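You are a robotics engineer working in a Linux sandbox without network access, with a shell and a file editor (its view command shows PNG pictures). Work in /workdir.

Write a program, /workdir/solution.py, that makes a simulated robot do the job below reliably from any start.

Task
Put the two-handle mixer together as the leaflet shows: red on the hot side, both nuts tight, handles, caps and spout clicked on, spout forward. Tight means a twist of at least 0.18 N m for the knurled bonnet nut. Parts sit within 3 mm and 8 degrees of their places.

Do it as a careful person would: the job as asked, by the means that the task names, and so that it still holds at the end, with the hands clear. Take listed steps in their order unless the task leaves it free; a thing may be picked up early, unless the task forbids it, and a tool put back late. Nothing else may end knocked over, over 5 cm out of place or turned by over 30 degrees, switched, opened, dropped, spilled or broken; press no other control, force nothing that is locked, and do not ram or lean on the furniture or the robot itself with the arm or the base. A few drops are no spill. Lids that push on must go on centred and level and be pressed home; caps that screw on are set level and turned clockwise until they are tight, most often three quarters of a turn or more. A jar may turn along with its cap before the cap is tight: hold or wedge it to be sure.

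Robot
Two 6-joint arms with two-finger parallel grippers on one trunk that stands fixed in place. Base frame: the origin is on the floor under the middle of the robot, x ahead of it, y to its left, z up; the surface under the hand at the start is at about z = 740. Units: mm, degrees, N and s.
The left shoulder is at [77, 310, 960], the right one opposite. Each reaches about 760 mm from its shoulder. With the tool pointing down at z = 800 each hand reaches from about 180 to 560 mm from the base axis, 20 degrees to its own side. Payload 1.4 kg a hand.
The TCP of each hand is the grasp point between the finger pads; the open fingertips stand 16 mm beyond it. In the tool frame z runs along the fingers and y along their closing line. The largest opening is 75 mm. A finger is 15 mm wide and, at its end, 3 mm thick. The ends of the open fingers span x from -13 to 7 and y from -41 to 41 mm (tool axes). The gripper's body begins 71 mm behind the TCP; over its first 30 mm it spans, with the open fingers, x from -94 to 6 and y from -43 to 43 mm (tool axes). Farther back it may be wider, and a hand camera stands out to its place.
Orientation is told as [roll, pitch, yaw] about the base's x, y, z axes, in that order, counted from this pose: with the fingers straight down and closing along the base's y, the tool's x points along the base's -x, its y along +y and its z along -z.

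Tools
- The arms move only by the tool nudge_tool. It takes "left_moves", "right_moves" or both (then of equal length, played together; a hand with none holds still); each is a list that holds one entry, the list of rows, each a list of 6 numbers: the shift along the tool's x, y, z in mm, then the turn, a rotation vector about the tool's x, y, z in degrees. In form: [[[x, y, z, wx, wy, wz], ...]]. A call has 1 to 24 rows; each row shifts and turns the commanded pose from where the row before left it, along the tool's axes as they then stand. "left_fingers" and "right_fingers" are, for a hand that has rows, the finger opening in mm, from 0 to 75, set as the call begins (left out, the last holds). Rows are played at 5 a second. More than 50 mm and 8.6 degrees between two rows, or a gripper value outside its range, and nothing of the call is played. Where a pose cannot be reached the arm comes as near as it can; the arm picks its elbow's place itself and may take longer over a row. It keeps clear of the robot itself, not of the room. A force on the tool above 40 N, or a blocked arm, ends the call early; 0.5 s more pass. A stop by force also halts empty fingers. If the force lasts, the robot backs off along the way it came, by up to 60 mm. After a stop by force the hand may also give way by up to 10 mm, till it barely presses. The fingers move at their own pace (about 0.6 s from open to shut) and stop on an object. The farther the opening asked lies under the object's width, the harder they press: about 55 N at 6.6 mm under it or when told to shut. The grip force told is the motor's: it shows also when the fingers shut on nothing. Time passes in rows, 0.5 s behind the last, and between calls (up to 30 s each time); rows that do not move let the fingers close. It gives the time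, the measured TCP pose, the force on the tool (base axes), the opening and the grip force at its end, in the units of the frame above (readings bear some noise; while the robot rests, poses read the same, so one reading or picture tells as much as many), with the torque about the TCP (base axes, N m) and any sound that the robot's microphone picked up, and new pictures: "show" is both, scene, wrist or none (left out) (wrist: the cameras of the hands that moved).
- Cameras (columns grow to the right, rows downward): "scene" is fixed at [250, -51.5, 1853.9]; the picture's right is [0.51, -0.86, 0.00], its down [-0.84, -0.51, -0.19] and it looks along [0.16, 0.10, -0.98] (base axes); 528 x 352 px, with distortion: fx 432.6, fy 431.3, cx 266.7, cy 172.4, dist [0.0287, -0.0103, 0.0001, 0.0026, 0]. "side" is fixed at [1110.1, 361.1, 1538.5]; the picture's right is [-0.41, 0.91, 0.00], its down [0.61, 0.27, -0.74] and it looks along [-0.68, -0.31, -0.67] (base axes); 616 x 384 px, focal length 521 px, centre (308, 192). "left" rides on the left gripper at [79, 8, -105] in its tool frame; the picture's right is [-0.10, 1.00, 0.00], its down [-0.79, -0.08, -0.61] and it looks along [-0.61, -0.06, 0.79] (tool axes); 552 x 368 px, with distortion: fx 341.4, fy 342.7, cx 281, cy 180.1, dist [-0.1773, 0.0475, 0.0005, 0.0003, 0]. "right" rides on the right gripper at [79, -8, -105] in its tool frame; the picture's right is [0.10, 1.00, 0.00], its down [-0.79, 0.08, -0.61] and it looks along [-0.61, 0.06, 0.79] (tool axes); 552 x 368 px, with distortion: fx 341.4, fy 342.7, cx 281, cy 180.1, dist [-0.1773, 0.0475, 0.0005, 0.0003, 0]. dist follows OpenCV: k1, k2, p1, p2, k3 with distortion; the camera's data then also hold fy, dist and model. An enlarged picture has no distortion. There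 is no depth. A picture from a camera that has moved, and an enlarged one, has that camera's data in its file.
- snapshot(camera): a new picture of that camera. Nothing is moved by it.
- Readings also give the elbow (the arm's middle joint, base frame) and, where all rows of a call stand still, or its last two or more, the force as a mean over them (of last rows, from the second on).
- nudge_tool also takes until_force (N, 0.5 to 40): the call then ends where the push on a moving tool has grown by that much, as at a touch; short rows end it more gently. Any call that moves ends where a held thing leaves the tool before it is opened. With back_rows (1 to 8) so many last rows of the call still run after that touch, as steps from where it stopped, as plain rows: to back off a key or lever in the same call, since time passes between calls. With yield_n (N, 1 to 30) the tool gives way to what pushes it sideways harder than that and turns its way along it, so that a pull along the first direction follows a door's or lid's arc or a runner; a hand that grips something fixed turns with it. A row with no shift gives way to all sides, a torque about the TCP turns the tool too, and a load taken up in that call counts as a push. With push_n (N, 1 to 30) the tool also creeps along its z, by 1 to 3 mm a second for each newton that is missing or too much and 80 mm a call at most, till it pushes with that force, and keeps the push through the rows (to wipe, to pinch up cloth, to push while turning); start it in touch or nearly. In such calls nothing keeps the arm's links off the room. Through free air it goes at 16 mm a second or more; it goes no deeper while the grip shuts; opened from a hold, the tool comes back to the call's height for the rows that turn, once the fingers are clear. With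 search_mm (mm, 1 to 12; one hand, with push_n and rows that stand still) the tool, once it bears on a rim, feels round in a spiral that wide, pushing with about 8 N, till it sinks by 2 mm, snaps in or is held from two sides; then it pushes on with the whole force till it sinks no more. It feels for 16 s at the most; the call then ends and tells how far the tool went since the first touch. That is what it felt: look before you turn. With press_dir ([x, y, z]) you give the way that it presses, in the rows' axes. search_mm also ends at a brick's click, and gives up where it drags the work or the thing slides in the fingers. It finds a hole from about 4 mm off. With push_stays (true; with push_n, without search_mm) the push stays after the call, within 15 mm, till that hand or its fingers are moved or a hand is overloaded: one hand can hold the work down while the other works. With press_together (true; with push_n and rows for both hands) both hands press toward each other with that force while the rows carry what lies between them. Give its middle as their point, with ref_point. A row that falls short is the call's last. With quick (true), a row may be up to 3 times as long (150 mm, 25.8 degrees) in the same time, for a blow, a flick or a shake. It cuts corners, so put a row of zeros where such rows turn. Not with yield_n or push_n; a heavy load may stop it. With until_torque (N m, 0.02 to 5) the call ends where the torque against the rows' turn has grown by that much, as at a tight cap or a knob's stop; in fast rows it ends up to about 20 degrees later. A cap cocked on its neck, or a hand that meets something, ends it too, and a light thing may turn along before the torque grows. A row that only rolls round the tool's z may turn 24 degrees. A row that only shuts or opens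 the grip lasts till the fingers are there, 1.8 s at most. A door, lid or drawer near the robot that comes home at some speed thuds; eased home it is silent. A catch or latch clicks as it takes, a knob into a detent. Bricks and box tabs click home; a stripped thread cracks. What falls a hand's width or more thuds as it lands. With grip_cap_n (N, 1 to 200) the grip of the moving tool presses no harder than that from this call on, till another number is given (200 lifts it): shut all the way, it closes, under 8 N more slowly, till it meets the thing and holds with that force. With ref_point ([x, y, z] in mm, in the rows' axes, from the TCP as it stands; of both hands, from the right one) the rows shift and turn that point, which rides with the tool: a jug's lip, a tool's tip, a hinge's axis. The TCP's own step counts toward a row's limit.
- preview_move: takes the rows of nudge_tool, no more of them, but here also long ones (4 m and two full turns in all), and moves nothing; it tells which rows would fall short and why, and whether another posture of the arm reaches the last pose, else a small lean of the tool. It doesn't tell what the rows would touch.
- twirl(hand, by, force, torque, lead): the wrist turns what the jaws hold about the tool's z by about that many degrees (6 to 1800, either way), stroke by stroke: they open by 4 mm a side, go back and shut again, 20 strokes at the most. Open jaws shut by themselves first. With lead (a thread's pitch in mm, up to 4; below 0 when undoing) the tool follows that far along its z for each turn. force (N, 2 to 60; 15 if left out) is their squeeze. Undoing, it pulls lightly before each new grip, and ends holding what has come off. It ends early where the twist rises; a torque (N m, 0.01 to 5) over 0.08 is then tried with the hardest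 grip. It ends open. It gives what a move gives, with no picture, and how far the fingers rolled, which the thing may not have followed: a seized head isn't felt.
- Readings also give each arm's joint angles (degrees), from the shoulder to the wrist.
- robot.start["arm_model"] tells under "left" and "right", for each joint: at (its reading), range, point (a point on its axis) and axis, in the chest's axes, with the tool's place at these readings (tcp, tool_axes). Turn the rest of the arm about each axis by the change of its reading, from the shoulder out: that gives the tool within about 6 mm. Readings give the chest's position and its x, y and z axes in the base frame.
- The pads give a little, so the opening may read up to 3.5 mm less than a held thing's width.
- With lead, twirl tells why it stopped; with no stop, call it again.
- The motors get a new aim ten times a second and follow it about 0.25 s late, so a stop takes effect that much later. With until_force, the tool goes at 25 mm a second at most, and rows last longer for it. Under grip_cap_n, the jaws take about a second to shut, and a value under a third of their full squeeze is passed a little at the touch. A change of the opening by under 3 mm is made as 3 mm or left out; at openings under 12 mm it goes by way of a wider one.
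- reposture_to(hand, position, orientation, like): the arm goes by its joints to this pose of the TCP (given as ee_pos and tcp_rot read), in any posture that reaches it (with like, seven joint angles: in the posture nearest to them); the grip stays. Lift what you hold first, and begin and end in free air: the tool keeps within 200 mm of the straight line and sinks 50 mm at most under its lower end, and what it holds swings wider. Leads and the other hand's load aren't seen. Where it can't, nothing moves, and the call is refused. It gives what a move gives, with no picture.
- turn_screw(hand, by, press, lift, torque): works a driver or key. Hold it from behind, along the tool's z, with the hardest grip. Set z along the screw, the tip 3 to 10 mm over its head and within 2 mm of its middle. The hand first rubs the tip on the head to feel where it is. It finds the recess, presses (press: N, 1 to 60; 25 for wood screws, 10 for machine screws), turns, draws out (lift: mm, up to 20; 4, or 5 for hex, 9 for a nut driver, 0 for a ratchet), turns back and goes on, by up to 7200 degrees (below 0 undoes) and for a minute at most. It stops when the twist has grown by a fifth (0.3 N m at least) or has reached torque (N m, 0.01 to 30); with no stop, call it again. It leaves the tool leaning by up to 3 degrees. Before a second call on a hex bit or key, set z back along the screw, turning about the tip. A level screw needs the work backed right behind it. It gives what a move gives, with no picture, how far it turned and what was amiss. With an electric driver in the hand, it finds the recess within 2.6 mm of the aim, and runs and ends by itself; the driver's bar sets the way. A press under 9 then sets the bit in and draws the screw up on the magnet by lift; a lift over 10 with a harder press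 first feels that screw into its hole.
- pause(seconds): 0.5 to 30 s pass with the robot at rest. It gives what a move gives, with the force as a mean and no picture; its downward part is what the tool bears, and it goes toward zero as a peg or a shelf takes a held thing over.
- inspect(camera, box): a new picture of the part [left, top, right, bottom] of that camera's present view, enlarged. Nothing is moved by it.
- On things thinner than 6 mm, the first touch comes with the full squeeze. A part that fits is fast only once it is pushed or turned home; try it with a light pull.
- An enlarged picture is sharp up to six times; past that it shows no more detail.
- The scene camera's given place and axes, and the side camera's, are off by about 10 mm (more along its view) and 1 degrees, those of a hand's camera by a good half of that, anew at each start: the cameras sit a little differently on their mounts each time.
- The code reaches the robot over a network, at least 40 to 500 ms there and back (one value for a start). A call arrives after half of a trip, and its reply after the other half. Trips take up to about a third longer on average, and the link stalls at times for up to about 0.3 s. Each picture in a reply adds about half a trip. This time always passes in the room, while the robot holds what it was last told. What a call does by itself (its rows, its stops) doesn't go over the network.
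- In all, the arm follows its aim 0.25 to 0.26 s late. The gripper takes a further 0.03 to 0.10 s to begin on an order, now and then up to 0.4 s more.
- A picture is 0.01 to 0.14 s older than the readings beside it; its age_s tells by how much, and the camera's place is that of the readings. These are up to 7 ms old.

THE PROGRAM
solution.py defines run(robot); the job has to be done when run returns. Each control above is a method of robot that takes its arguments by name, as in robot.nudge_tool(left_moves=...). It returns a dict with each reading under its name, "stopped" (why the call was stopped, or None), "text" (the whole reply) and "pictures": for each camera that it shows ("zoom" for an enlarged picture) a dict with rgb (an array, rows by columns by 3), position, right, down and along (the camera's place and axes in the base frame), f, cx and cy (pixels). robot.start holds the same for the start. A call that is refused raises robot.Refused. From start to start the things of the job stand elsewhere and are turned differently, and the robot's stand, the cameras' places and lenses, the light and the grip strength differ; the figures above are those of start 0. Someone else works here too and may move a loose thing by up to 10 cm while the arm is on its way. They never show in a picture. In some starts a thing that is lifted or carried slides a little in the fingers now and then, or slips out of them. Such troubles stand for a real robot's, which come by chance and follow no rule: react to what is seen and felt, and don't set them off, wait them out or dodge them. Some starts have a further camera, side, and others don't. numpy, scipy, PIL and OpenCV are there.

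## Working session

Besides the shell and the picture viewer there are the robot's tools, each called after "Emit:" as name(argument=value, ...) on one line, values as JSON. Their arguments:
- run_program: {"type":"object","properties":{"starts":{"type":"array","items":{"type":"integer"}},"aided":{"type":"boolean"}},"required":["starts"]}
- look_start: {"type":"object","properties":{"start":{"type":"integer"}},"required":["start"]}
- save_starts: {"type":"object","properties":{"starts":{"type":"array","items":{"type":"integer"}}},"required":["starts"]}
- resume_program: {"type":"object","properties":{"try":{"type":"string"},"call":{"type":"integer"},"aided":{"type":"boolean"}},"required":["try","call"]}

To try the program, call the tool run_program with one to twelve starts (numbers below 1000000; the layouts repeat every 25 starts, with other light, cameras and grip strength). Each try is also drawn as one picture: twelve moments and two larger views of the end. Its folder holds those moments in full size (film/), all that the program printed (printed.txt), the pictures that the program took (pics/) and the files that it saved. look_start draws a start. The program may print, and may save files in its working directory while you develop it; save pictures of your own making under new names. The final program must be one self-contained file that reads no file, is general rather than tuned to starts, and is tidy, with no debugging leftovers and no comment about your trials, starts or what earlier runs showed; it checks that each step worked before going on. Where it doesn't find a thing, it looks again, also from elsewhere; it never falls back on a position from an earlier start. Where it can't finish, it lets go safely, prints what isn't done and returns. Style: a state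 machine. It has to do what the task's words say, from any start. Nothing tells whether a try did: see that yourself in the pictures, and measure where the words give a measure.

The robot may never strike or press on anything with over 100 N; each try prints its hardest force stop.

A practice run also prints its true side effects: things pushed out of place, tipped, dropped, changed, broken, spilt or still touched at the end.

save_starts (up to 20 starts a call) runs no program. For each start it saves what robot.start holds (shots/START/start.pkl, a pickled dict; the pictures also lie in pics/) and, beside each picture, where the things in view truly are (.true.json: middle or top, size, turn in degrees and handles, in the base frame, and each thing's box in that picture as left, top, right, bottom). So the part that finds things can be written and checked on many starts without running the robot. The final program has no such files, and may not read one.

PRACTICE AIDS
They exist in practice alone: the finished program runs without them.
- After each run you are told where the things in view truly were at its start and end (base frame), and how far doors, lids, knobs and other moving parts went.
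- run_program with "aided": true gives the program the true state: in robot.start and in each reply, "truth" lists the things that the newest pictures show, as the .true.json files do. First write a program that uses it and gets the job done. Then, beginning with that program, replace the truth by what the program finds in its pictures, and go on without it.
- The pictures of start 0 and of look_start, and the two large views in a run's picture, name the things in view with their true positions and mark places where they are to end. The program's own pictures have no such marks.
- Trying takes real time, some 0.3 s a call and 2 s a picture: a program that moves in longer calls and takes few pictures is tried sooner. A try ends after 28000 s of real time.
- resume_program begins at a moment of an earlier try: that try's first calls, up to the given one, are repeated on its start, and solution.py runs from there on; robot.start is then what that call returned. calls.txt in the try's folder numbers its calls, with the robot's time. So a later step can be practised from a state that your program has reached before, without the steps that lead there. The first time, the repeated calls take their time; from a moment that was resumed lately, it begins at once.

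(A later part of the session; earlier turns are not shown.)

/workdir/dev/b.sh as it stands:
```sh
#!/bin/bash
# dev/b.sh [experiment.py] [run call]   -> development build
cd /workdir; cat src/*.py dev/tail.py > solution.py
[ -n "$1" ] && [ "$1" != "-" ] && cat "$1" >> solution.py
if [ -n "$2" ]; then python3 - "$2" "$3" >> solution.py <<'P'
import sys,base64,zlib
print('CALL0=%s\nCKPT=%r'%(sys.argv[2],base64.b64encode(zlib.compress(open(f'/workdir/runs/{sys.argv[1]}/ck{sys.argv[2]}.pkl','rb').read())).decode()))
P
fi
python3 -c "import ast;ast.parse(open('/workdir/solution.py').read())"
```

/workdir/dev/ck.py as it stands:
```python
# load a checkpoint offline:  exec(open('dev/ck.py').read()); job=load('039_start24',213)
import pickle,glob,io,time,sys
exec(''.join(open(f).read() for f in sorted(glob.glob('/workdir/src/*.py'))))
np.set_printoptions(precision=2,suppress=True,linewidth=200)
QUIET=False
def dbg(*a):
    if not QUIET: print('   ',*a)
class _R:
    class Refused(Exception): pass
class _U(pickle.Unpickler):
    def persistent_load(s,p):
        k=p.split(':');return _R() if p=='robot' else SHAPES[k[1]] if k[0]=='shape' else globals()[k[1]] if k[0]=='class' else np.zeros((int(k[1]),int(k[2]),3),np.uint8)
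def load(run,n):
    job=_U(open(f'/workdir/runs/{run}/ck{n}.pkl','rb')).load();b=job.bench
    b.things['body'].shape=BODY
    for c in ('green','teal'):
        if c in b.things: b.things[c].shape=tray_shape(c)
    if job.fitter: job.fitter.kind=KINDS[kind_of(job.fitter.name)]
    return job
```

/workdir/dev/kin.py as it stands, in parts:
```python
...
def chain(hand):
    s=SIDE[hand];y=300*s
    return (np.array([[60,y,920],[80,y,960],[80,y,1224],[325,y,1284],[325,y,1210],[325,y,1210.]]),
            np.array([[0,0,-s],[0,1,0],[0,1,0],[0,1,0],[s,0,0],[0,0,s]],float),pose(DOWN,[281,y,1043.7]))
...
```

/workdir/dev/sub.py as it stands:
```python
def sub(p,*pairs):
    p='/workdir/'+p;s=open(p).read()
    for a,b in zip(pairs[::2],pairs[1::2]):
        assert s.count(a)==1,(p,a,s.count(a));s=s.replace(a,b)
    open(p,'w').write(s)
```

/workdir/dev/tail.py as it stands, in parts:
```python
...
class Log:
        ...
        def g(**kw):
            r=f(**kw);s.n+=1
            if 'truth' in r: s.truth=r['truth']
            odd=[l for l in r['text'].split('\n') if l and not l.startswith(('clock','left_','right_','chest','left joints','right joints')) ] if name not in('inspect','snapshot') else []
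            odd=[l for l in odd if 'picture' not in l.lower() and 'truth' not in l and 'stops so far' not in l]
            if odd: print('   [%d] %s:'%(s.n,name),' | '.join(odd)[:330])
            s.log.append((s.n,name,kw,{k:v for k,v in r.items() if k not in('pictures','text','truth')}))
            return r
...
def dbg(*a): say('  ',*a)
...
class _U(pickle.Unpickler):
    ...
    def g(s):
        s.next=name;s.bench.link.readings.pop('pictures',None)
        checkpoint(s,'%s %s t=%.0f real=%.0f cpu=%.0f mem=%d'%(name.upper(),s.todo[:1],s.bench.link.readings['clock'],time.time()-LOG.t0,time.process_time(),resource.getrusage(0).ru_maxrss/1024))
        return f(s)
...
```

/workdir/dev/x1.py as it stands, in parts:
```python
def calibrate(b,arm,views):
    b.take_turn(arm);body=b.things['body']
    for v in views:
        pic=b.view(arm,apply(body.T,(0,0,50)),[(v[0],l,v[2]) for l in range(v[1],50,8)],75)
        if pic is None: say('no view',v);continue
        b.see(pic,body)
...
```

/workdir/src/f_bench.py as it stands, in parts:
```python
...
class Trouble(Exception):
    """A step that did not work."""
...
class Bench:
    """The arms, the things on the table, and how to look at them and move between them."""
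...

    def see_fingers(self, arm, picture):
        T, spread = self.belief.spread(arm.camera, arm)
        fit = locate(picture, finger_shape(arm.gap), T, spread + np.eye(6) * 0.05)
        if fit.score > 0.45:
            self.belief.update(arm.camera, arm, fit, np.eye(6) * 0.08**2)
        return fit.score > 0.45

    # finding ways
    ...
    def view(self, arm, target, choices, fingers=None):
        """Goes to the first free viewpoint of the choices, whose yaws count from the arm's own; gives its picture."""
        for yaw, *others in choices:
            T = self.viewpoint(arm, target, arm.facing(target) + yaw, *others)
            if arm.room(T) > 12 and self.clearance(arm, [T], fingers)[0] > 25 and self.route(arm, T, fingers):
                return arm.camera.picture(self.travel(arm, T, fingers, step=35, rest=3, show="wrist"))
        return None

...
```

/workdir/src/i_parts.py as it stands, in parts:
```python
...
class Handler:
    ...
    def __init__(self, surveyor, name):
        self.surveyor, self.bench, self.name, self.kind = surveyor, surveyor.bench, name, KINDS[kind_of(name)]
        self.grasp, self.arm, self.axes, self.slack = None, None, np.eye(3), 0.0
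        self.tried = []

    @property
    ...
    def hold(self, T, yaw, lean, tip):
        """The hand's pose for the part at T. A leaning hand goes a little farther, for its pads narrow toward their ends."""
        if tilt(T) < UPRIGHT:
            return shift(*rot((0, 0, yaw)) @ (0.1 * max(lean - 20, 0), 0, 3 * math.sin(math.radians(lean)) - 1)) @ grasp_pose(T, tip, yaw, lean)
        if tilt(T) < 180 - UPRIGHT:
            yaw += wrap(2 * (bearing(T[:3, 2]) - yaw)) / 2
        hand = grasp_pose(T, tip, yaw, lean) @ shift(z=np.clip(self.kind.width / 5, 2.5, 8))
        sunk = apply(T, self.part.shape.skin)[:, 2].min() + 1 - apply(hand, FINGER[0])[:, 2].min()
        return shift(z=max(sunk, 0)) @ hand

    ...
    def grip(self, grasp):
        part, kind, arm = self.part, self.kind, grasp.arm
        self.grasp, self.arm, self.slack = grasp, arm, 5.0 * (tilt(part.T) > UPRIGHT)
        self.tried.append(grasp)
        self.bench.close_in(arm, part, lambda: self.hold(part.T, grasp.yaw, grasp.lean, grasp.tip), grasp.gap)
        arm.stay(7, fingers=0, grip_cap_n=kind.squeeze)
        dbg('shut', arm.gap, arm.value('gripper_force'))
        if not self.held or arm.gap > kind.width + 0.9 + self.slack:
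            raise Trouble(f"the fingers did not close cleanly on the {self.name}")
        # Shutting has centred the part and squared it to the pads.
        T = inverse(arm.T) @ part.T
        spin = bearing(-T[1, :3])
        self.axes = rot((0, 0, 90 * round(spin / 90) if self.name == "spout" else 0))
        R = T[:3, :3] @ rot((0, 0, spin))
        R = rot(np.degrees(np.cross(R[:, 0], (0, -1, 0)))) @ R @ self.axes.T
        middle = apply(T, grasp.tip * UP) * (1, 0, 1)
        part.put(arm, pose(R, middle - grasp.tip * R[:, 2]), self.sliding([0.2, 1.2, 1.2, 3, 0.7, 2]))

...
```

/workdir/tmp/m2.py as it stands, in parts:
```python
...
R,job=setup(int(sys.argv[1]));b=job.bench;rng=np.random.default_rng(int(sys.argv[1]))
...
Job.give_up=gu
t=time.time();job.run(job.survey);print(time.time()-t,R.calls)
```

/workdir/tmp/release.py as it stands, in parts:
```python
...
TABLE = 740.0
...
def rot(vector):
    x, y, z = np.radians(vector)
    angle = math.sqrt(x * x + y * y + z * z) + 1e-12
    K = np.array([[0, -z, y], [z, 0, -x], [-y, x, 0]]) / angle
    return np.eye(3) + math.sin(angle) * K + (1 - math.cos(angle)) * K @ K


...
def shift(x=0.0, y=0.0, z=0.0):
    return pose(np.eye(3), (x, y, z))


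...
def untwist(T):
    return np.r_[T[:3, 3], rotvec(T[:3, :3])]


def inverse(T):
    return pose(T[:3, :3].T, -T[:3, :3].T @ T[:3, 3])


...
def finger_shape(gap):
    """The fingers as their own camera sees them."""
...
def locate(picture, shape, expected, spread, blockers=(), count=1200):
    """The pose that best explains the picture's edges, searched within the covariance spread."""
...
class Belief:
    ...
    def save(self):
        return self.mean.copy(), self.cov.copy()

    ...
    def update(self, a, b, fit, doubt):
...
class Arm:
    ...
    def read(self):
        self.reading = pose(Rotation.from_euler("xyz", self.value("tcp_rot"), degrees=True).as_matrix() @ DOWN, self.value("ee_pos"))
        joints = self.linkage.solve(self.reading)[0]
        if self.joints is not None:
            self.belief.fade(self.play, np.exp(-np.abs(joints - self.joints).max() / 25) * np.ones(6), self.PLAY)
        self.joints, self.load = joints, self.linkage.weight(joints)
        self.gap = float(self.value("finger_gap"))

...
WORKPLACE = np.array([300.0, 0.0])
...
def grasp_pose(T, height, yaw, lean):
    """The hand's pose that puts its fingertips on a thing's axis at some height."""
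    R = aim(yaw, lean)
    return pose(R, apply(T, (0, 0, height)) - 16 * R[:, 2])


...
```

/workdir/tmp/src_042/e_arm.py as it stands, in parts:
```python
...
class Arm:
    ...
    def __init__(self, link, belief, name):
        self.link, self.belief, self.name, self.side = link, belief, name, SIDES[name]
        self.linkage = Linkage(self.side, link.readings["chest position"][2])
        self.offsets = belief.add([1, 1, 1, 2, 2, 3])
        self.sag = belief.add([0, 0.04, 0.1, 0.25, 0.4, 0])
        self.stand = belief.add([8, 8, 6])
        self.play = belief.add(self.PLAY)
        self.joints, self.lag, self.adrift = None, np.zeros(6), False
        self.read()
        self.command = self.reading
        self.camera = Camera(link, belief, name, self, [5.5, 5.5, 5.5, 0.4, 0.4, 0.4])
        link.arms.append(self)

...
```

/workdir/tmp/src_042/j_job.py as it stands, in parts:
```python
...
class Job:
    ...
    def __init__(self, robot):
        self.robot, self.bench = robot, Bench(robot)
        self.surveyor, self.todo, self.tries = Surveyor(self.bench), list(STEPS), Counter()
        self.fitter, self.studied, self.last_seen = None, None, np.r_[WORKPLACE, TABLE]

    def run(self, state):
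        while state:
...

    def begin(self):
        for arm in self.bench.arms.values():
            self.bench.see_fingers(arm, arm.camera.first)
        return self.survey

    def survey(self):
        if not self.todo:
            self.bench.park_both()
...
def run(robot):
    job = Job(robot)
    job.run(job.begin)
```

Emit:
save_starts(starts=[319,320,321,322,323,324,325,326,327,328,329,330,331,332,333,334,335,336,337,338])

```text
shots/319: start.pkl, pics/000_scene.true.json, pics/000_right.true.json, pics/000_left.true.json, pics/000_side.true.json
shots/320: start.pkl, pics/000_scene.true.json, pics/000_right.true.json, pics/000_left.true.json, pics/000_side.true.json
shots/321: start.pkl, pics/000_scene.true.json, pics/000_right.true.json, pics/000_left.true.json, pics/000_side.true.json
shots/322: start.pkl, pics/000_scene.true.json, pics/000_right.true.json, pics/000_left.true.json, pics/000_side.true.json
shots/323: start.pkl, pics/000_scene.true.json, pics/000_right.true.json, pics/000_left.true.json, pics/000_side.true.json
shots/324: start.pkl, pics/000_scene.true.json, pics/000_right.true.json, pics/000_left.true.json, pics/000_side.true.json
shots/325: start.pkl, pics/000_scene.true.json, pics/000_right.true.json, pics/000_left.true.json, pics/000_side.true.json
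shots/326: start.pkl, pics/000_scene.true.json, pics/000_right.true.json, pics/000_left.true.json, pics/000_side.true.json
shots/327: start.pkl, pics/000_scene.true.json, pics/000_right.true.json, pics/000_left.true.json, pics/000_side.true.json
shots/328: start.pkl, pics/000_scene.true.json, pics/000_right.true.json, pics/000_left.true.json, pics/000_side.true.json
shots/329: start.pkl, pics/000_scene.true.json, pics/000_right.true.json, pics/000_left.true.json, pics/000_side.true.json
shots/330: start.pkl, pics/000_scene.true.json, pics/000_right.true.json, pics/000_left.true.json, pics/000_side.true.json
shots/331: start.pkl, pics/000_scene.true.json, pics/000_right.true.json, pics/000_left.true.json, pics/000_side.true.json
shots/332: start.pkl, pics/000_scene.true.json, pics/000_right.true.json, pics/000_left.true.json, pics/000_side.true.json
shots/333: start.pkl, pics/000_scene.true.json, pics/000_right.true.json, pics/000_left.true.json, pics/000_side.true.json
shots/334: start.pkl, pics/000_scene.true.json, pics/000_right.true.json, pics/000_left.true.json, pics/000_side.true.json
shots/335: start.pkl, pics/000_scene.true.json, pics/000_right.true.json, pics/000_left.true.json, pics/000_side.true.json
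shots/336: start.pkl, pics/000_scene.true.json, pics/000_right.true.json, pics/000_left.true.json, pics/000_side.true.json
shots/337: start.pkl, pics/000_scene.true.json, pics/000_right.true.json, pics/000_left.true.json, pics/000_side.true.json
shots/338: start.pkl, pics/000_scene.true.json, pics/000_right.true.json, pics/000_left.true.json, pics/000_side.true.json
```

```bash
cd /workdir; cat > tmp/q2.py <<'P'
exec(open('dev/ck.py').read())
import os
class R:
    class Refused(Exception): pass
res=[]
for n in sorted(int(x) for x in os.listdir('shots')):
    r=R();r.start=pickle.load(open(f'shots/{n}/start.pkl','rb'))
    b=Bench(r)
    for a in b.arms.values():
        T,spread=b.belief.spread(a.camera,a)
        fit=locate(a.camera.first,finger_shape(a.gap),T,spread+np.eye(6)*.05)
        b.belief.update(a.camera,a,fit,np.eye(6)*.08**2)
        m=b.belief.mean[a.camera.slots]
        res.append((n,a.side,fit.score,*m))
        if fit.score<.6: print(n,a.name,round(fit.score,2),m.round(1))
res=np.array(res);g=res[res[:,2]>.6];print(len(res),len(g),g[:,3:].mean(0),g[:,3:].std(0),np.abs(g[:,3:]).max(0),np.percentile(res[:,2],[0,1,5,25,50,100]))
np.save('tmp/q2.npy',res)
P
time python3 tmp/q2.py
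```

```text
16 right 0.32 [-0.4  0.8  8.7 -0.1 -0.1 -0.5]
215 right 0.47 [-9.7  5.9 -1.2 -0.  -0.2 -0.3]
265 right 0.37 [ 2.8 -0.7 -0.8 -0.1  0.1  0.4]
267 right 0.59 [4.7 1.1 2.9 0.1 0.1 0.1]
272 right 0.59 [ 3.8 -3.8  4.8  0.3  0.2  0. ]
273 right 0.4 [ 1.2 -8.3 12.6  0.2  0.1 -0.2]
319 left 0.39 [-0.8 -2.   4.8  0.2  0.1  0.4]
290 283 [-0.25 -0.27  0.81  0.17  0.05  0.03] [3.43 3.23 6.66 0.21 0.16 0.3 ] [11.64 10.64 21.1   0.68  0.47  0.89] [0.32 0.4  0.66 0.71 0.73 0.81]
real	1m3.269s
user	0m57.525s
sys	0m1.772s
```

```bash
cd /workdir; python3 tmp/mm.py tmp/a.png 3 1.0 shots/16/pics/000_right.png shots/215/pics/000_right.png shots/265/pics/000_right.png shots/273/pics/000_right.png shots/319/pics/000_left.png shots/267/pics/000_right.png; sed -n 195,224p src/b_shapes.py
```

```text
FINGER = ([(6, 0, 16), (6, 2.8, 16), (-5.7, 0, 16), (-5.7, 2, 16), (6, 0, -11), (6, 7.6, -11), (-29, 1, -11)],
          [(6, 0, -11), (6, 7.6, -11), (-29, 1, -11), (6, 2, -75), (6, 28, -75), (6, 28, -58), (-80, 4, -75), (-75, 4, -58)])


@cache
def finger_shape(gap):
    """The fingers as their own camera sees them."""
    shape = Shape()
    for sign in (-1, 1):
        def finger(*points):
            return (np.array(points) + (0, gap / 2, 0)) * (1, sign, 1)
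        shape.line(finger((6, 3, 15), (6, 7.6, -11.2), (6, 22.2, -46.4)), 3)
        shape.line(finger((6, 2.4, 16), (6, 0, 16)), 0.6)
        shape.line(finger((5, 0, 16), (-5.7, 0, 16), (-23.8, 0.3, -5), (-50, 2.3, -33)), 2.5)
        shape.hull(finger(*FINGER[0])).hull(finger(*FINGER[1]))
    return shape.hull(box((-94, -43, -101), (6, 43, -68)))


@cache
def hand_shape(gap, side):
    """The room that a hand and its camera need."""
    shape = Shape()
    for sign in (-1, 1):
        for pad, points in zip((0, 2), FINGER):
            shape.hull((np.array(points) + (0, gap / 2, 0)) * (1, sign, 1), pad=pad)
    shape.hull(box((-94, -43, -101), (6, 43, -68)), pad=6).hull(box((-94, -45, -200), (20, 45, -101)), pad=6)
    return shape.hull(box((20, 8 * side - 15, -130), (100, 8 * side + 15, -95)), pad=6)
```

View /workdir/tmp/a.png

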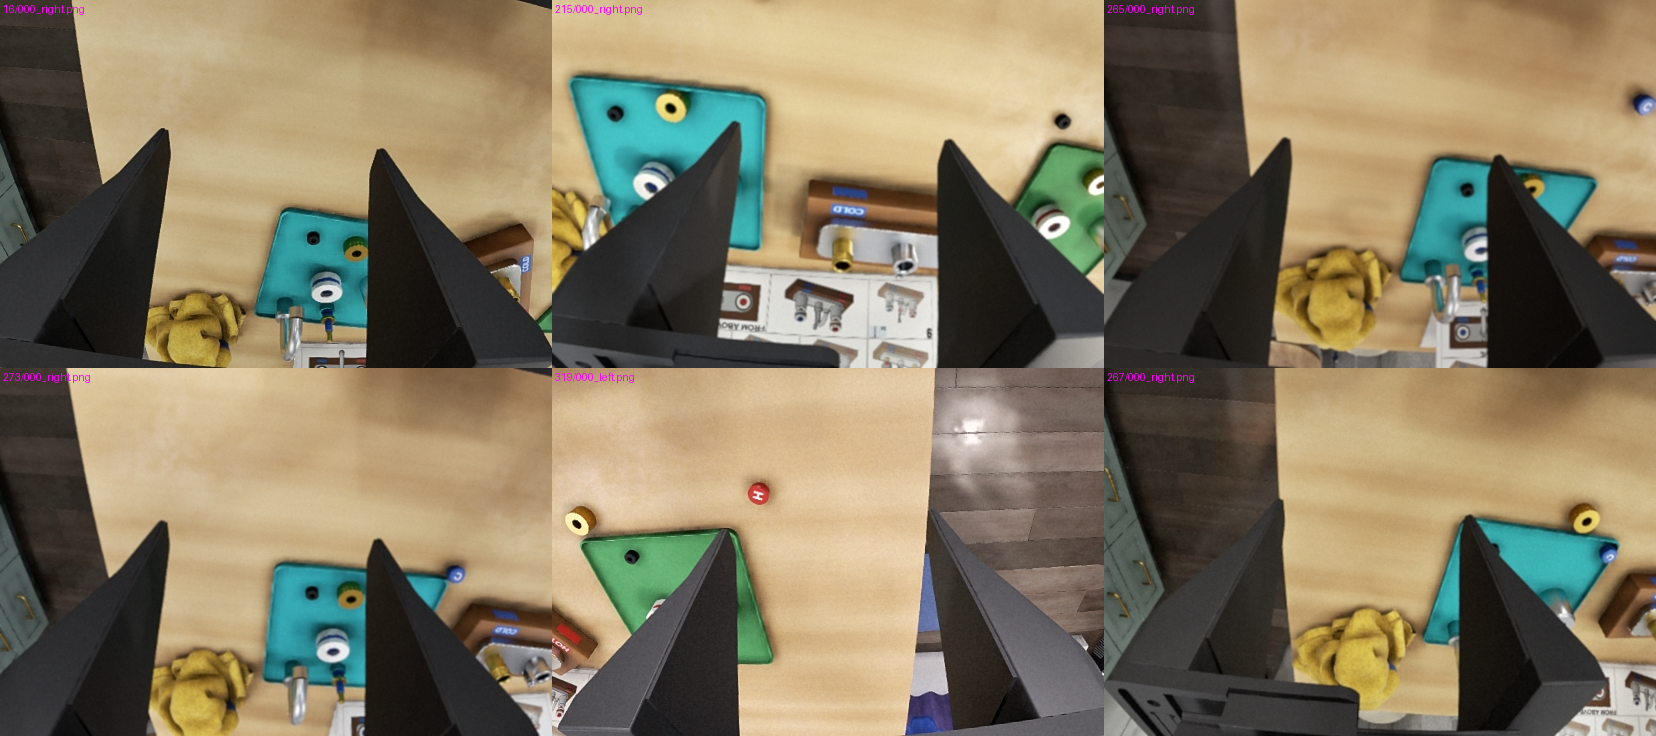

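```bash
cd /workdir; cat > tmp/q3.py <<'P'
exec(open('dev/ck.py').read())
import os
class R:
    class Refused(Exception): pass
sig=eval(sys.argv[1]);count=int(sys.argv[2])
res=[];t=time.time()
for n in sorted(int(x) for x in os.listdir('shots')):
    r=R();r.start=pickle.load(open(f'shots/{n}/start.pkl','rb'))
    b=Bench(r)
    for a in b.arms.values():
        b.belief.cov[np.ix_(a.camera.slots,a.camera.slots)]=np.diag(np.square(sig))
        T,spread=b.belief.spread(a.camera,a)
        fit=locate(a.camera.first,finger_shape(a.gap),T,spread+np.eye(6)*.05,count=count)
        b.belief.update(a.camera,a,fit,np.eye(6)*.08**2)
        m=b.belief.mean[a.camera.slots]
        res.append((n,a.side,fit.score,*m))
        if fit.score<.64 or (n,a.side) in [(16,-1),(215,-1),(265,-1),(273,-1),(319,1)]: print(n,a.name,round(fit.score,2),m.round(1))
res=np.array(res);g=res[res[:,2]>.6];print(len(res),len(g),g[:,3:].mean(0),g[:,3:].std(0),np.abs(g[:,3:]).max(0),np.percentile(res[:,2],[0,1,5,25,50,100]),(time.time()-t)/len(res))
old=np.load('tmp/q2.npy');d=np.abs(res-old)[old[:,2]>.6];print('diff',np.percentile(d[:,3:],[50,95,100],axis=0))
np.save('tmp/q3_%s.npy'%sys.argv[2],res)
P
(python3 tmp/q3.py "[4,4,8,.4,.4,.4]" 1200 > tmp/o1.txt &  python3 tmp/q3.py "[4,4,8,.4,.4,.4]" 8000 > tmp/o2.txt; wait); cat tmp/o1.txt tmp/o2.txt
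```

```text
16 right 0.78 [ 3.1 -0.3 21.7  0.  -0.2 -0.5]
22 right 0.63 [11.3  3.7 -4.7  0.1  0.4  0.3]
215 right 0.77 [-2.9  3.2 19.9  0.2 -0.2  0.2]
216 left 0.63 [ 4.2  5.1  5.9  0.2 -0.   0.1]
217 right 0.62 [ 0.5 -2.2  5.2  0.   0.1 -0.3]
230 right 0.63 [ 0.1  1.3  1.4  0.4 -0.   0.4]
265 right 0.37 [ 3.3 -0.3 -3.7 -0.1  0.1  0.4]
267 right 0.59 [4.6 1.1 3.  0.1 0.2 0.1]
272 right 0.59 [ 3.7 -3.8  4.7  0.3  0.2  0. ]
273 right 0.74 [ 2.7 -8.4 20.   0.4  0.3 -0.1]
319 left 0.67 [ 1.9 -3.1 15.5  0.4  0.3  0.6]
290 287 [-0.23 -0.3   1.07  0.17  0.04  0.03] [3.36 3.23 6.98 0.21 0.17 0.3 ] [11.33 10.53 21.7   0.68  0.52  0.89] [0.37 0.62 0.66 0.71 0.73 0.81] 0.20071389921780292
diff [[0.05 0.02 0.01 0.01 0.02 0.01]
 [0.16 0.07 0.05 0.03 0.06 0.02]
 [0.3  0.16 0.08 0.07 0.11 0.04]]
16 right 0.78 [ 3.1 -0.3 21.7  0.  -0.2 -0.5]
22 right 0.63 [11.4  3.7 -4.7  0.1  0.4  0.3]
215 right 0.77 [-3.   3.2 19.9  0.2 -0.2  0.2]
216 left 0.63 [ 4.2  5.1  5.9  0.2 -0.   0.1]
217 right 0.63 [ 0.5 -2.2  5.2  0.   0.1 -0.3]
230 right 0.63 [ 0.2  1.3  1.4  0.4 -0.   0.4]
265 right 0.72 [-2.9 -2.6 20.1  0.3  0.1  0.4]
267 right 0.59 [4.6 1.  3.  0.1 0.2 0.1]
272 right 0.59 [ 3.7 -3.7  4.8  0.4  0.2  0. ]
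273 right 0.74 [ 2.7 -8.4 20.   0.3  0.3 -0.1]
319 left 0.67 [ 1.9 -3.1 15.5  0.4  0.3  0.6]
290 288 [-0.24 -0.3   1.13  0.17  0.04  0.03] [3.36 3.23 7.06 0.21 0.17 0.3 ] [11.36 10.54 21.71  0.7   0.52  0.89] [0.59 0.63 0.66 0.71 0.73 0.81] 0.8737962245941162
diff [[0.05 0.02 0.01 0.01 0.02 0.01]
 [0.15 0.07 0.05 0.03 0.05 0.02]
 [0.28 0.13 0.07 0.06 0.1  0.03]]
```

```bash
cd /workdir; cat > tmp/q1.py <<'P'
exec(open('dev/ck.py').read())
import os
for d in sorted(glob.glob('runs/0[45]*')):
    run=d.split('/')[1]
    cks=sorted(int(f[2:-4]) for f in os.listdir(d) if f.startswith('ck'))
    if len(cks)<10: continue
    try: job=load(run,cks[1])
    except Exception as e: print(run,'x');continue
    b=job.bench
    s=[np.sqrt(np.diag(b.belief.cov)[a.camera.slots][0]) for a in b.arms.values()]
    miss=len(re.findall(r'shut 0\.\d',open(d+'/log.txt').read()))
    if max(s)>2 or miss: print(run,miss,*[(a.name,b.belief.mean[a.camera.slots].round(1)) for a in b.arms.values()])
P
sed -i '2i import re' tmp/q1.py; python3 tmp/q1.py; grep -n -B9 "shut 0\.\|not close cleanly" runs/045_start121/log.txt | cut -c1-150; grep -n -B3 -A6 "stopped on its way" runs/052_start305/log.txt runs/052_start316/log.txt | cut -c1-420
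```

```text
042_start69 1 ('left', array([ 0.5, -0.1,  3.6, -0.2,  0. , -0. ])) ('right', array([ 8.8, -2. ,  2.2,  0.4,  0.3,  0.2]))
051_start121 2 ('left', array([-2.9,  0.4, -0.7,  0. ,  0. ,  0. ])) ('right', array([ 3.4,  2.8,  5.4,  0.4, -0.1, -0.4]))
051_start280 2 ('left', array([-0.1,  2.5, -4.2,  0.2,  0.2,  0.3])) ('right', array([-3.8,  0.4, -1. ,  0.4,  0. ,  0.2]))
052_start319 11 ('left', array([0., 0., 0., 0., 0., 0.])) ('right', array([ -4.2, -10.6,  -9.1,  -0. ,   0.3,   0.4]))
runs/052_start305/log.txt-538-827    lift 15.0 [-1.92 -0.   -9.36] [-2.8 -0.6 -0.7]
runs/052_start305/log.txt-539-827 == OFFER ['cold handle'] t=1271 real=2737 cpu=163 mem=279
runs/052_start305/log.txt-540-   [828] nudge_tool: stopped in row 4 (right hand): the held thing left the tool; the commanded pose is now the measured one
runs/052_start305/log.txt:541:Trouble: the right hand was stopped on its way.
runs/052_start305/log.txt-542-828 == RECOVER ['cold handle'] t=1274 real=2741 cpu=164 mem=279
runs/052_start305/log.txt-543-828 == SURVEY ['cold handle'] t=1274 real=2741 cpu=164 mem=279
runs/052_start305/log.txt-544-847   see body 0.48 sz:0.48 | sz:0.48 moved [-0. -0.  0.  0.  0. -0.]
runs/052_start305/log.txt-545-847    body [ 307.2   15.2 -103.2] {'cold cap': [[388, -130]], 'cold handle': [[517, -292]], 'hot cap': [[346, 308]]} missing set() doubtful {'cold handle'}
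runs/052_start305/log.txt-546-847 == SEARCH ['cold handle'] t=1278 real=2761 cpu=166 mem=279
runs/052_start305/log.txt-547-847    guess [ 504 -288] 0.91 0.59 [0, 25, 28, 22, 38, 172, 27]
--
runs/052_start316/log.txt-344-567    lift 15.0 [-0.67 -0.32 -7.42] [-0.3  0.1 -0.2]
runs/052_start316/log.txt-345-567 == OFFER ['cold nut'] t=855 real=1777 cpu=113 mem=281
runs/052_start316/log.txt-346-   [568] nudge_tool: stopped in row 6 (right hand): the held thing left the tool; the commanded pose is now the measured one
runs/052_start316/log.txt:347:Trouble: the right hand was stopped on its way.
runs/052_start316/log.txt-348-568 == RECOVER ['cold nut'] t=858 real=1785 cpu=114 mem=281
runs/052_start316/log.txt-349-568 == SURVEY ['cold nut'] t=858 real=1785 cpu=114 mem=281
runs/052_start316/log.txt-350-587   see body 0.52 sz:0.52 | sz:0.52 moved [-0. -0.  0.  0.  0.  0.]
runs/052_start316/log.txt-351-587    body [281.5 -34.2 -92.4] {'hot handle': [[502, 56]], 'hot cap': [[409, 311]], 'cold handle': [[553, -377]], 'bell': [[559, -297], [567, 248]], 'nut': [[477, -351]], 'cold cap': [[490, -259]]} missing set() doubtful {'cold nut'}
runs/052_start316/log.txt-352-587 == SEARCH ['cold nut'] t=861 real=1818 cpu=118 mem=281
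runs/052_start316/log.txt-353-587    guess [ 466 -346] 0.73 0.66 [3, 91, 88, 72, 87, 167, 80]grep: runs/045_start121/log.txt: No such file or directory
```

```bash
cd /workdir; grep -h -B8 "not close cleanly" runs/051_start121/log.txt runs/051_start280/log.txt runs/042_start69/log.txt | cut -c1-130; grep -h "shut 1[3-7]" -B4 runs/051_start121/log.txt | cut -c1-130; cat src/h_body.py | head -30; sed -n 1,40p src/a_geometry.py
```

```text
232       option 6 left 0 10 5.5 38.2 True 2.8
232       option 6 left 0 15 5.5 38.2 True 3.5
233   see hot seat 0.70 l:0.70 moved [-0.2  0.  -0.   0.   0.  -0. ]
234    settle 0 [ 0.8 -0.7  3. ] [0. 0. 0. 0. 0. 0.]
235   see hot seat 0.67 l:0.67 moved [ 0.  0. -0. -0.  0.  0.]
236    settle 0 [-0.5 -1.3  1.4] [0. 0. 0. 0. 0. 0.]
237    settle 0 [-0.9 -0.9  1.5] [0. 0. 0. 0. 0. 0.]
238    shut 0.0 30.7
Trouble: the fingers did not close cleanly on the hot seat.
--
267       option -6 left 0 20 5.5 38.2 True 2.0
267       option -5 left 0 20 7.5 38.2 True 2.7
268   see hot seat 0.65 l:0.65 moved [ 0.1  0.  -0.4 -0.1  0.1 -0. ]
269    settle 0 [ 0.1 -0.7  1.5] [0. 0. 0. 0. 0. 0.]
270   see hot seat 0.66 l:0.66 moved [ 0.   0.   0.   0.  -0.1  0. ]
271    settle 0 [-0.7 -1.4  1.1] [0. 0. 0. 0. 0. 0.]
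273    settle 1 [-0.1  0.1  0.7] [ 0.   0.   0.  -0.2  0.3  0. ]
274    shut 0.0 39.3
Trouble: the fingers did not close cleanly on the hot seat.
--
152       option -46 left -75 5 5.5 38.2 True -0.6
152       option 4 left -90 5 5.5 38.2 True 2.5
153   see hot seat 0.71 l:0.71 moved [-0.2 -0.  -0.1 -0.8  1.6  0. ]
154    settle 0 [0.5 2.2 2.2] [0. 0. 0. 0. 0. 0.]
155   see hot seat 0.62 l:0.62 moved [ 0.  -0.1  0.3 -0.5  0.7  0. ]
157    settle 1 [-0.8  0.9  1.2] [ 0.   0.   0.   0.3 -0.5  0. ]
162    settle 4 [0.7 0.4 4.7] [ 0.2  1.8  0.4 -1.6 -0.8  0.1]
163    shut 0.0 17.8
Trouble: the fingers did not close cleanly on the hot seat.
--
192       option -23 left 75 10 5.5 38.2 True 0.0
192       option 0 left -90 5 5.5 38.2 True 2.6
193   see hot seat 0.68 l:0.68 moved [ 0.1 -0.1  1.  -0.1 -0.5  0.1]
194    settle 0 [0.4 1.9 2.3] [0. 0. 0. 0. 0. 0.]
195   see hot seat 0.62 l:0.62 moved [ 0.   0.  -0.1  0.  -0.2  0. ]
196    settle 0 [1.  0.8 2.2] [0. 0. 0. 0. 0. 0.]
201    settle 4 [1.5 0.7 5.3] [ 0.3  2.1  0.1 -1.3 -0.8  0.2]
202    shut 0.0 21.8
Trouble: the fingers did not close cleanly on the hot seat.
--
914   see hot cap 0.68 sz:0.68 moved [-0.4  0.7  0.  -0.  -0.1 -0. ]
914       option 15 left 0 5 10 44 True 28.5
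915   see hot cap 0.54 l:0.54(13) | l:0.53 moved [-0.   0.4 -0.2 -0.1  0.   0. ]
916    settle 0 [ 0.3 -0.2  3.2] [0. 0. 0. 0. 0. 0.]
917   see hot cap 0.52 l:0.52 | l:0.52 moved [ 0.   0.1 -0.  -0.   0.   0. ]
918    settle 0 [ 0.3 -0.1  2.5] [0. 0. 0. 0. 0. 0.]
920    settle 1 [-0.   0.1  0.6] [ 0.1  0.4  0.  -0.1  0.  -0.1]
921    shut 0.0 40.5
Trouble: the fingers did not close cleanly on the hot cap.
305    settle 0 [ 1.6 -0.4  2. ] [0. 0. 0. 0. 0. 0.]
306   see hot seat 0.66 l:0.66 moved [-0. -0.  0. -0.  0.  0.]
307    settle 0 [-1.1 -0.7  1. ] [0. 0. 0. 0. 0. 0.]
308    settle 0 [-0.4  0.5  0.8] [0. 0. 0. 0. 0. 0.]
309    shut 15.1 12.5
--
359    settle 1 [-1.  -0.2  0.3] [ 0.   0.4  0.3 -0.6  0.  -0.1]
360   see cold seat 0.71 r:0.71 moved [-0.1 -0.1  0.  -0.  -0.   0. ]
361    settle 0 [-0.7  0.3  1.3] [ 0.   0.4  0.3 -0.6  0.  -0.1]
362    settle 0 [0.1 0.6 0.5] [ 0.   0.4  0.3 -0.6  0.  -0.1]
363    shut 15.4 8.6
--
1162    settle 0 [-2.6  0.5  2.5] [0. 0. 0. 0. 0. 0.]
1163   see spout 0.60 r:0.60 moved [ 0.4  0.3 -0.3  0.  -0.3  0. ]
1165    settle 1 [0.2 0.  1.3] [ 0.1  0.5 -0.5 -0.2  0.1 -0. ]
1166    settle 0 [ 0.1 -0.2  1.1] [ 0.1  0.5 -0.5 -0.2  0.1 -0. ]
1167    shut 16.5 59.9
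--
1229    settle 1 [ 0.8 -2.6  1.9] [-0.1  0.7 -1.   0.3  0.2  0.1]
1230   see rod 0.54 l:0.54 | l:0.55 moved [ 0.   0.2  0.   0.1 -0.  -0. ]
1232    settle 1 [ 0.2 -0.7  1.6] [-0.1  0.7 -1.  -0.1  0.8  0.1]
1235    settle 2 [ 0.6 -0.1 -0.3] [-0.1  0.7 -1.   0.4  1.2  0.1]
1236    shut 13.0 27.0


# ---------------------------------------------------------------- drawing the body near

WORKPLACE = np.array([300.0, 0.0])
FACING = -90.0


def grasp_pose(T, height, yaw, lean):
    """The hand's pose that puts its fingertips on a thing's axis at some height."""
    R = aim(yaw, lean)
    return pose(R, apply(T, (0, 0, height)) - 16 * R[:, 2])


class Hauler:
    """Slides the heavy body over the table, round the loose parts, and turns it to face the robot."""

    def __init__(self, bench):
        self.bench, self.body = bench, bench.things["body"]

    @property
    def place(self):
        T = self.body.T
        return np.array([T[0, 3], T[1, 3], bearing(T[:3, 0])])

    @property
    def ready(self):
        x, y, yaw = self.place
        return 230 < x < 365 and abs(y) < 130 and abs(wrap(yaw - FACING)) < 15

"""Puts the two-handle mixer together in the order of its leaflet.

The arms are soft and their readings are degrees off, so the work goes by sight: edge models of
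the parts are fitted to the pictures, and one Kalman filter holds the arms' errors, the cameras'
mounts and the places of all things. The body is first drawn near and turned to face the robot,
where both hands can work on it from above. Units: mm, degrees, N, N m.
"""
import itertools
import math
from collections import Counter, defaultdict
from contextlib import suppress
from dataclasses import dataclass
from functools import cache, cached_property, partial

import cv2
import numpy as np
from scipy.spatial import ConvexHull
from scipy.spatial.transform import Rotation

TABLE = 740.0
SIDES = {"left": 1, "right": -1}
UPRIGHT = 30.0    # the tilt up to which a part counts as standing


# ---------------------------------------------------------------- geometry

DOWN = np.diag([-1.0, 1.0, -1.0])
UP = np.array([0.0, 0.0, 1.0])


def rot(vector):
    x, y, z = np.radians(vector)
    angle = math.sqrt(x * x + y * y + z * z) + 1e-12
    K = np.array([[0, -z, y], [z, 0, -x], [-y, x, 0]]) / angle
    return np.eye(3) + math.sin(angle) * K + (1 - math.cos(angle)) * K @ K


def rotvec(R):
    return np.degrees(Rotation.from_matrix(R).as_rotvec())
```

```bash
cd /workdir; python3 - <<'P'
exec(open('dev/sub.py').read())
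sub('src/f_bench.py',
'''    def see_fingers(self, arm, picture):
        T, spread = self.belief.spread(arm.camera, arm)
        fit = locate(picture, finger_shape(arm.gap), T, spread + np.eye(6) * 0.05)
        if fit.score > 0.45:
            self.belief.update(arm.camera, arm, fit, np.eye(6) * 0.08**2)
        return fit.score > 0.45
''',
'''    def see_fingers(self, arm):
        """Learns how a hand's camera sits on its mount; where the fingers do not stand out, the hand goes elsewhere."""
        views = [(0, lean, 380) for lean in range(0, 40, 10)]
        elsewhere = (self.view(arm, np.array([350, y * arm.side, TABLE]), views, 75) for y in (400, 300, 200))
        for picture in filter(None, itertools.chain([arm.camera.picture()], elsewhere)):
            T, spread = self.belief.spread(arm.camera, arm)
            fit = locate(picture, finger_shape(arm.gap), T, spread + np.eye(6) * 0.05, count=8000)
            dbg('fingers', arm.name, fit.score, untwist(T @ inverse(fit.T)))
            if fit.score > 0.55:
                self.belief.update(arm.camera, arm, fit, np.eye(6) * 0.08**2)
                return
        raise Trouble(f"the {arm.name} camera does not show its fingers")
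''')
sub('src/e_arm.py','[5.5, 5.5, 5.5, 0.4, 0.4, 0.4]','[4, 4, 9, 0.4, 0.4, 0.4]')
sub('src/j_job.py',
'''    def begin(self):
        for arm in self.bench.arms.values():
            self.bench.see_fingers(arm, arm.camera.first)
        return self.survey

    def survey(self):
''',
'''    def calibrate(self):
        self.bench.see_fingers(self.uncalibrated[0])
        self.uncalibrated.pop(0)
        return self.survey

    def survey(self):
        if self.uncalibrated:
            return self.calibrate
''',
'''np.r_[WORKPLACE, TABLE]
''','''np.r_[WORKPLACE, TABLE]
        self.uncalibrated = list(self.bench.arms.values())
''',
'job.run(job.begin)','job.run(job.survey)')
sub('src/i_parts.py',
'''        self.tried = []
''','''        self.tried, self.deeper = [], 0.0    # each time that the fingers shut over the part, they next go deeper
''',
'''            return shift(*rot((0, 0, yaw)) @ (0.1 * max(lean - 20, 0), 0, 3 * math.sin(math.radians(lean)) - 1)) @ grasp_pose(T, tip, yaw, lean)
''','''            farther = 0.1 * max(lean - 20, 0), 0, 3 * math.sin(math.radians(lean)) - 1 - self.deeper
            return shift(*rot((0, 0, yaw)) @ farther) @ grasp_pose(T, tip, yaw, lean)
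''',
'''        if not self.held or arm.gap > kind.width + 0.9 + self.slack:
''','''        if not self.held or arm.gap > kind.width + 0.9 + self.slack:
            self.deeper = min(self.deeper + 1.5 * (arm.gap < 3), 4.5)
''')
P
grep -n "begin\|see_fingers" dev/*.py tmp/m2.py | head; sed -i 's/sig=eval(sys.argv\[1\])/sig=eval(sys.argv[1])/' tmp/q3.py; python3 tmp/q3.py "[4,4,9,.4,.4,.4]" 8000
```

```text
dev/mock.py:37:    R=Mock(n);job=Job(R);job.begin();job.survey();return R,job
dev/x1.py:15:        say(b.see_fingers(a,Picture(R.start['pictures'][a.name],a.camera)),LAST[0].score)
dev/x16.py:3:    job=Job(R);b=job.bench;state=job.begin
dev/x17.py:3:    job=Job(R);b=job.bench;job.begin();job.survey();job.study();job.surveyor.survey(job.todo)
16 right 0.78 [ 3.1 -0.3 21.7 -0.  -0.2 -0.5]
22 right 0.63 [11.4  3.7 -4.7  0.1  0.4  0.3]
215 right 0.77 [-3.   3.2 19.9  0.2 -0.2  0.2]
216 left 0.63 [ 4.2  5.1  5.9  0.2 -0.   0.1]
217 right 0.63 [ 0.5 -2.2  5.2  0.   0.1 -0.3]
230 right 0.63 [ 0.2  1.3  1.4  0.4 -0.   0.4]
265 right 0.72 [-2.8 -2.5 20.1  0.3  0.1  0.4]
267 right 0.59 [4.6 1.1 3.  0.1 0.2 0.1]
272 right 0.59 [ 3.8 -3.8  4.8  0.3  0.2  0. ]
273 right 0.74 [ 2.7 -8.4 20.   0.4  0.3 -0.1]
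319 left 0.67 [ 1.8 -3.1 15.5  0.4  0.3  0.6]
290 288 [-0.24 -0.31  1.13  0.17  0.05  0.03] [3.36 3.23 7.06 0.21 0.17 0.3 ] [11.39 10.53 21.71  0.68  0.51  0.89] [0.59 0.63 0.67 0.71 0.73 0.81] 0.8027712410893934
diff [[0.05 0.02 0.01 0.01 0.02 0.01]
 [0.16 0.07 0.05 0.03 0.06 0.02]
 [0.25 0.15 0.07 0.07 0.09 0.04]]
```

```bash
cd /workdir; sed -i 's/job.begin();job.survey()/job.uncalibrated=[];job.survey()/' dev/mock.py; dev/b.sh -; cat dev/mock.py | head -40; timeout 550 python3 tmp/m2.py 24 2>&1 | tail -3
```

```text
# offline stand-in for the robot: ideal arms, canned pictures
import pickle,glob,json,time,sys,copy
exec(''.join(open(f).read() for f in sorted(glob.glob('/workdir/src/*.py'))))
np.set_printoptions(precision=2,suppress=True,linewidth=200)
QUIET=True
def dbg(*a):
    if not QUIET: print('   ',*a)
Arm.SAG=np.zeros(6)
class Mock:
    class Refused(Exception): pass
    def __init__(s,n):
        s.start=pickle.load(open(f'/workdir/shots/{n}/start.pkl','rb'));s.r={k:v for k,v in s.start.items() if k!='pictures'};s.width=20;s.calls=0;s.heard=''
        s.T={a:pose(Rotation.from_euler("xyz",s.r[a+"_tcp_rot"],degrees=True).as_matrix()@DOWN,s.r[a+"_ee_pos"]) for a in SIDES}
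    def reply(s,**k):
        s.calls+=1
        for a,T in s.T.items(): s.r[a+'_ee_pos']=T[:3,3].tolist();s.r[a+'_tcp_rot']=Rotation.from_matrix(T[:3,:3]@DOWN).as_euler('xyz',degrees=True).tolist()
        return dict(s.r,**dict(dict(stopped=None,text='',heard=s.heard,pictures={}),**k))
    def nudge_tool(s,**k):
        for a in SIDES:
            if a+'_moves' in k:
                assert 1<=len(k[a+'_moves'][0])<=24
                for row in k[a+'_moves'][0]:
                    assert length(np.array(row[:3]))<=50 and length(np.array(row[3:]))<=8.6,row
                    s.T[a]=s.T[a]@twist(np.array(row))
            if a+'_fingers' in k: s.r[a+'_finger_gap']=k[a+'_fingers'] or s.width
        return s.reply()
    def pause(s,**k): return s.reply()
    def reposture_to(s,**k): return s.reply()
    def snapshot(s,camera): return s.reply(pictures={camera:s.start['pictures'][camera]})
    def inspect(s,camera,box):
        d=dict(s.start['pictures'][camera]);im=np.asarray(d['rgb']);h,w=im.shape[:2];z=w/(box[2]-box[0])
        K=np.array([[d['f'],0,d['cx']],[0,d.get('fy',d['f']),d['cy']],[0,0,1]]);N=np.array([[d['f']*z,0,(d['cx']-box[0])*z],[0,d['f']*z,(d['cy']-box[1])*z],[0,0,1]])
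        d['rgb']=cv2.remap(im,*cv2.initUndistortRectifyMap(K,np.array(d.get('dist',np.zeros(5)),float),None,N,(w,h),cv2.CV_32FC1),cv2.INTER_CUBIC)
        d.update(f=N[0,0],cx=N[0,2],cy=N[1,2]);d.pop('fy',0);d.pop('dist',0)
        return s.reply(pictures={'zoom':d})
def setup(n):
    R=Mock(n);job=Job(R);job.uncalibrated=[];job.survey();return R,job
  grip rod left 0 25 87 35.6 True tilt 0
The mixer is put together.
189.13534998893738 2087
```

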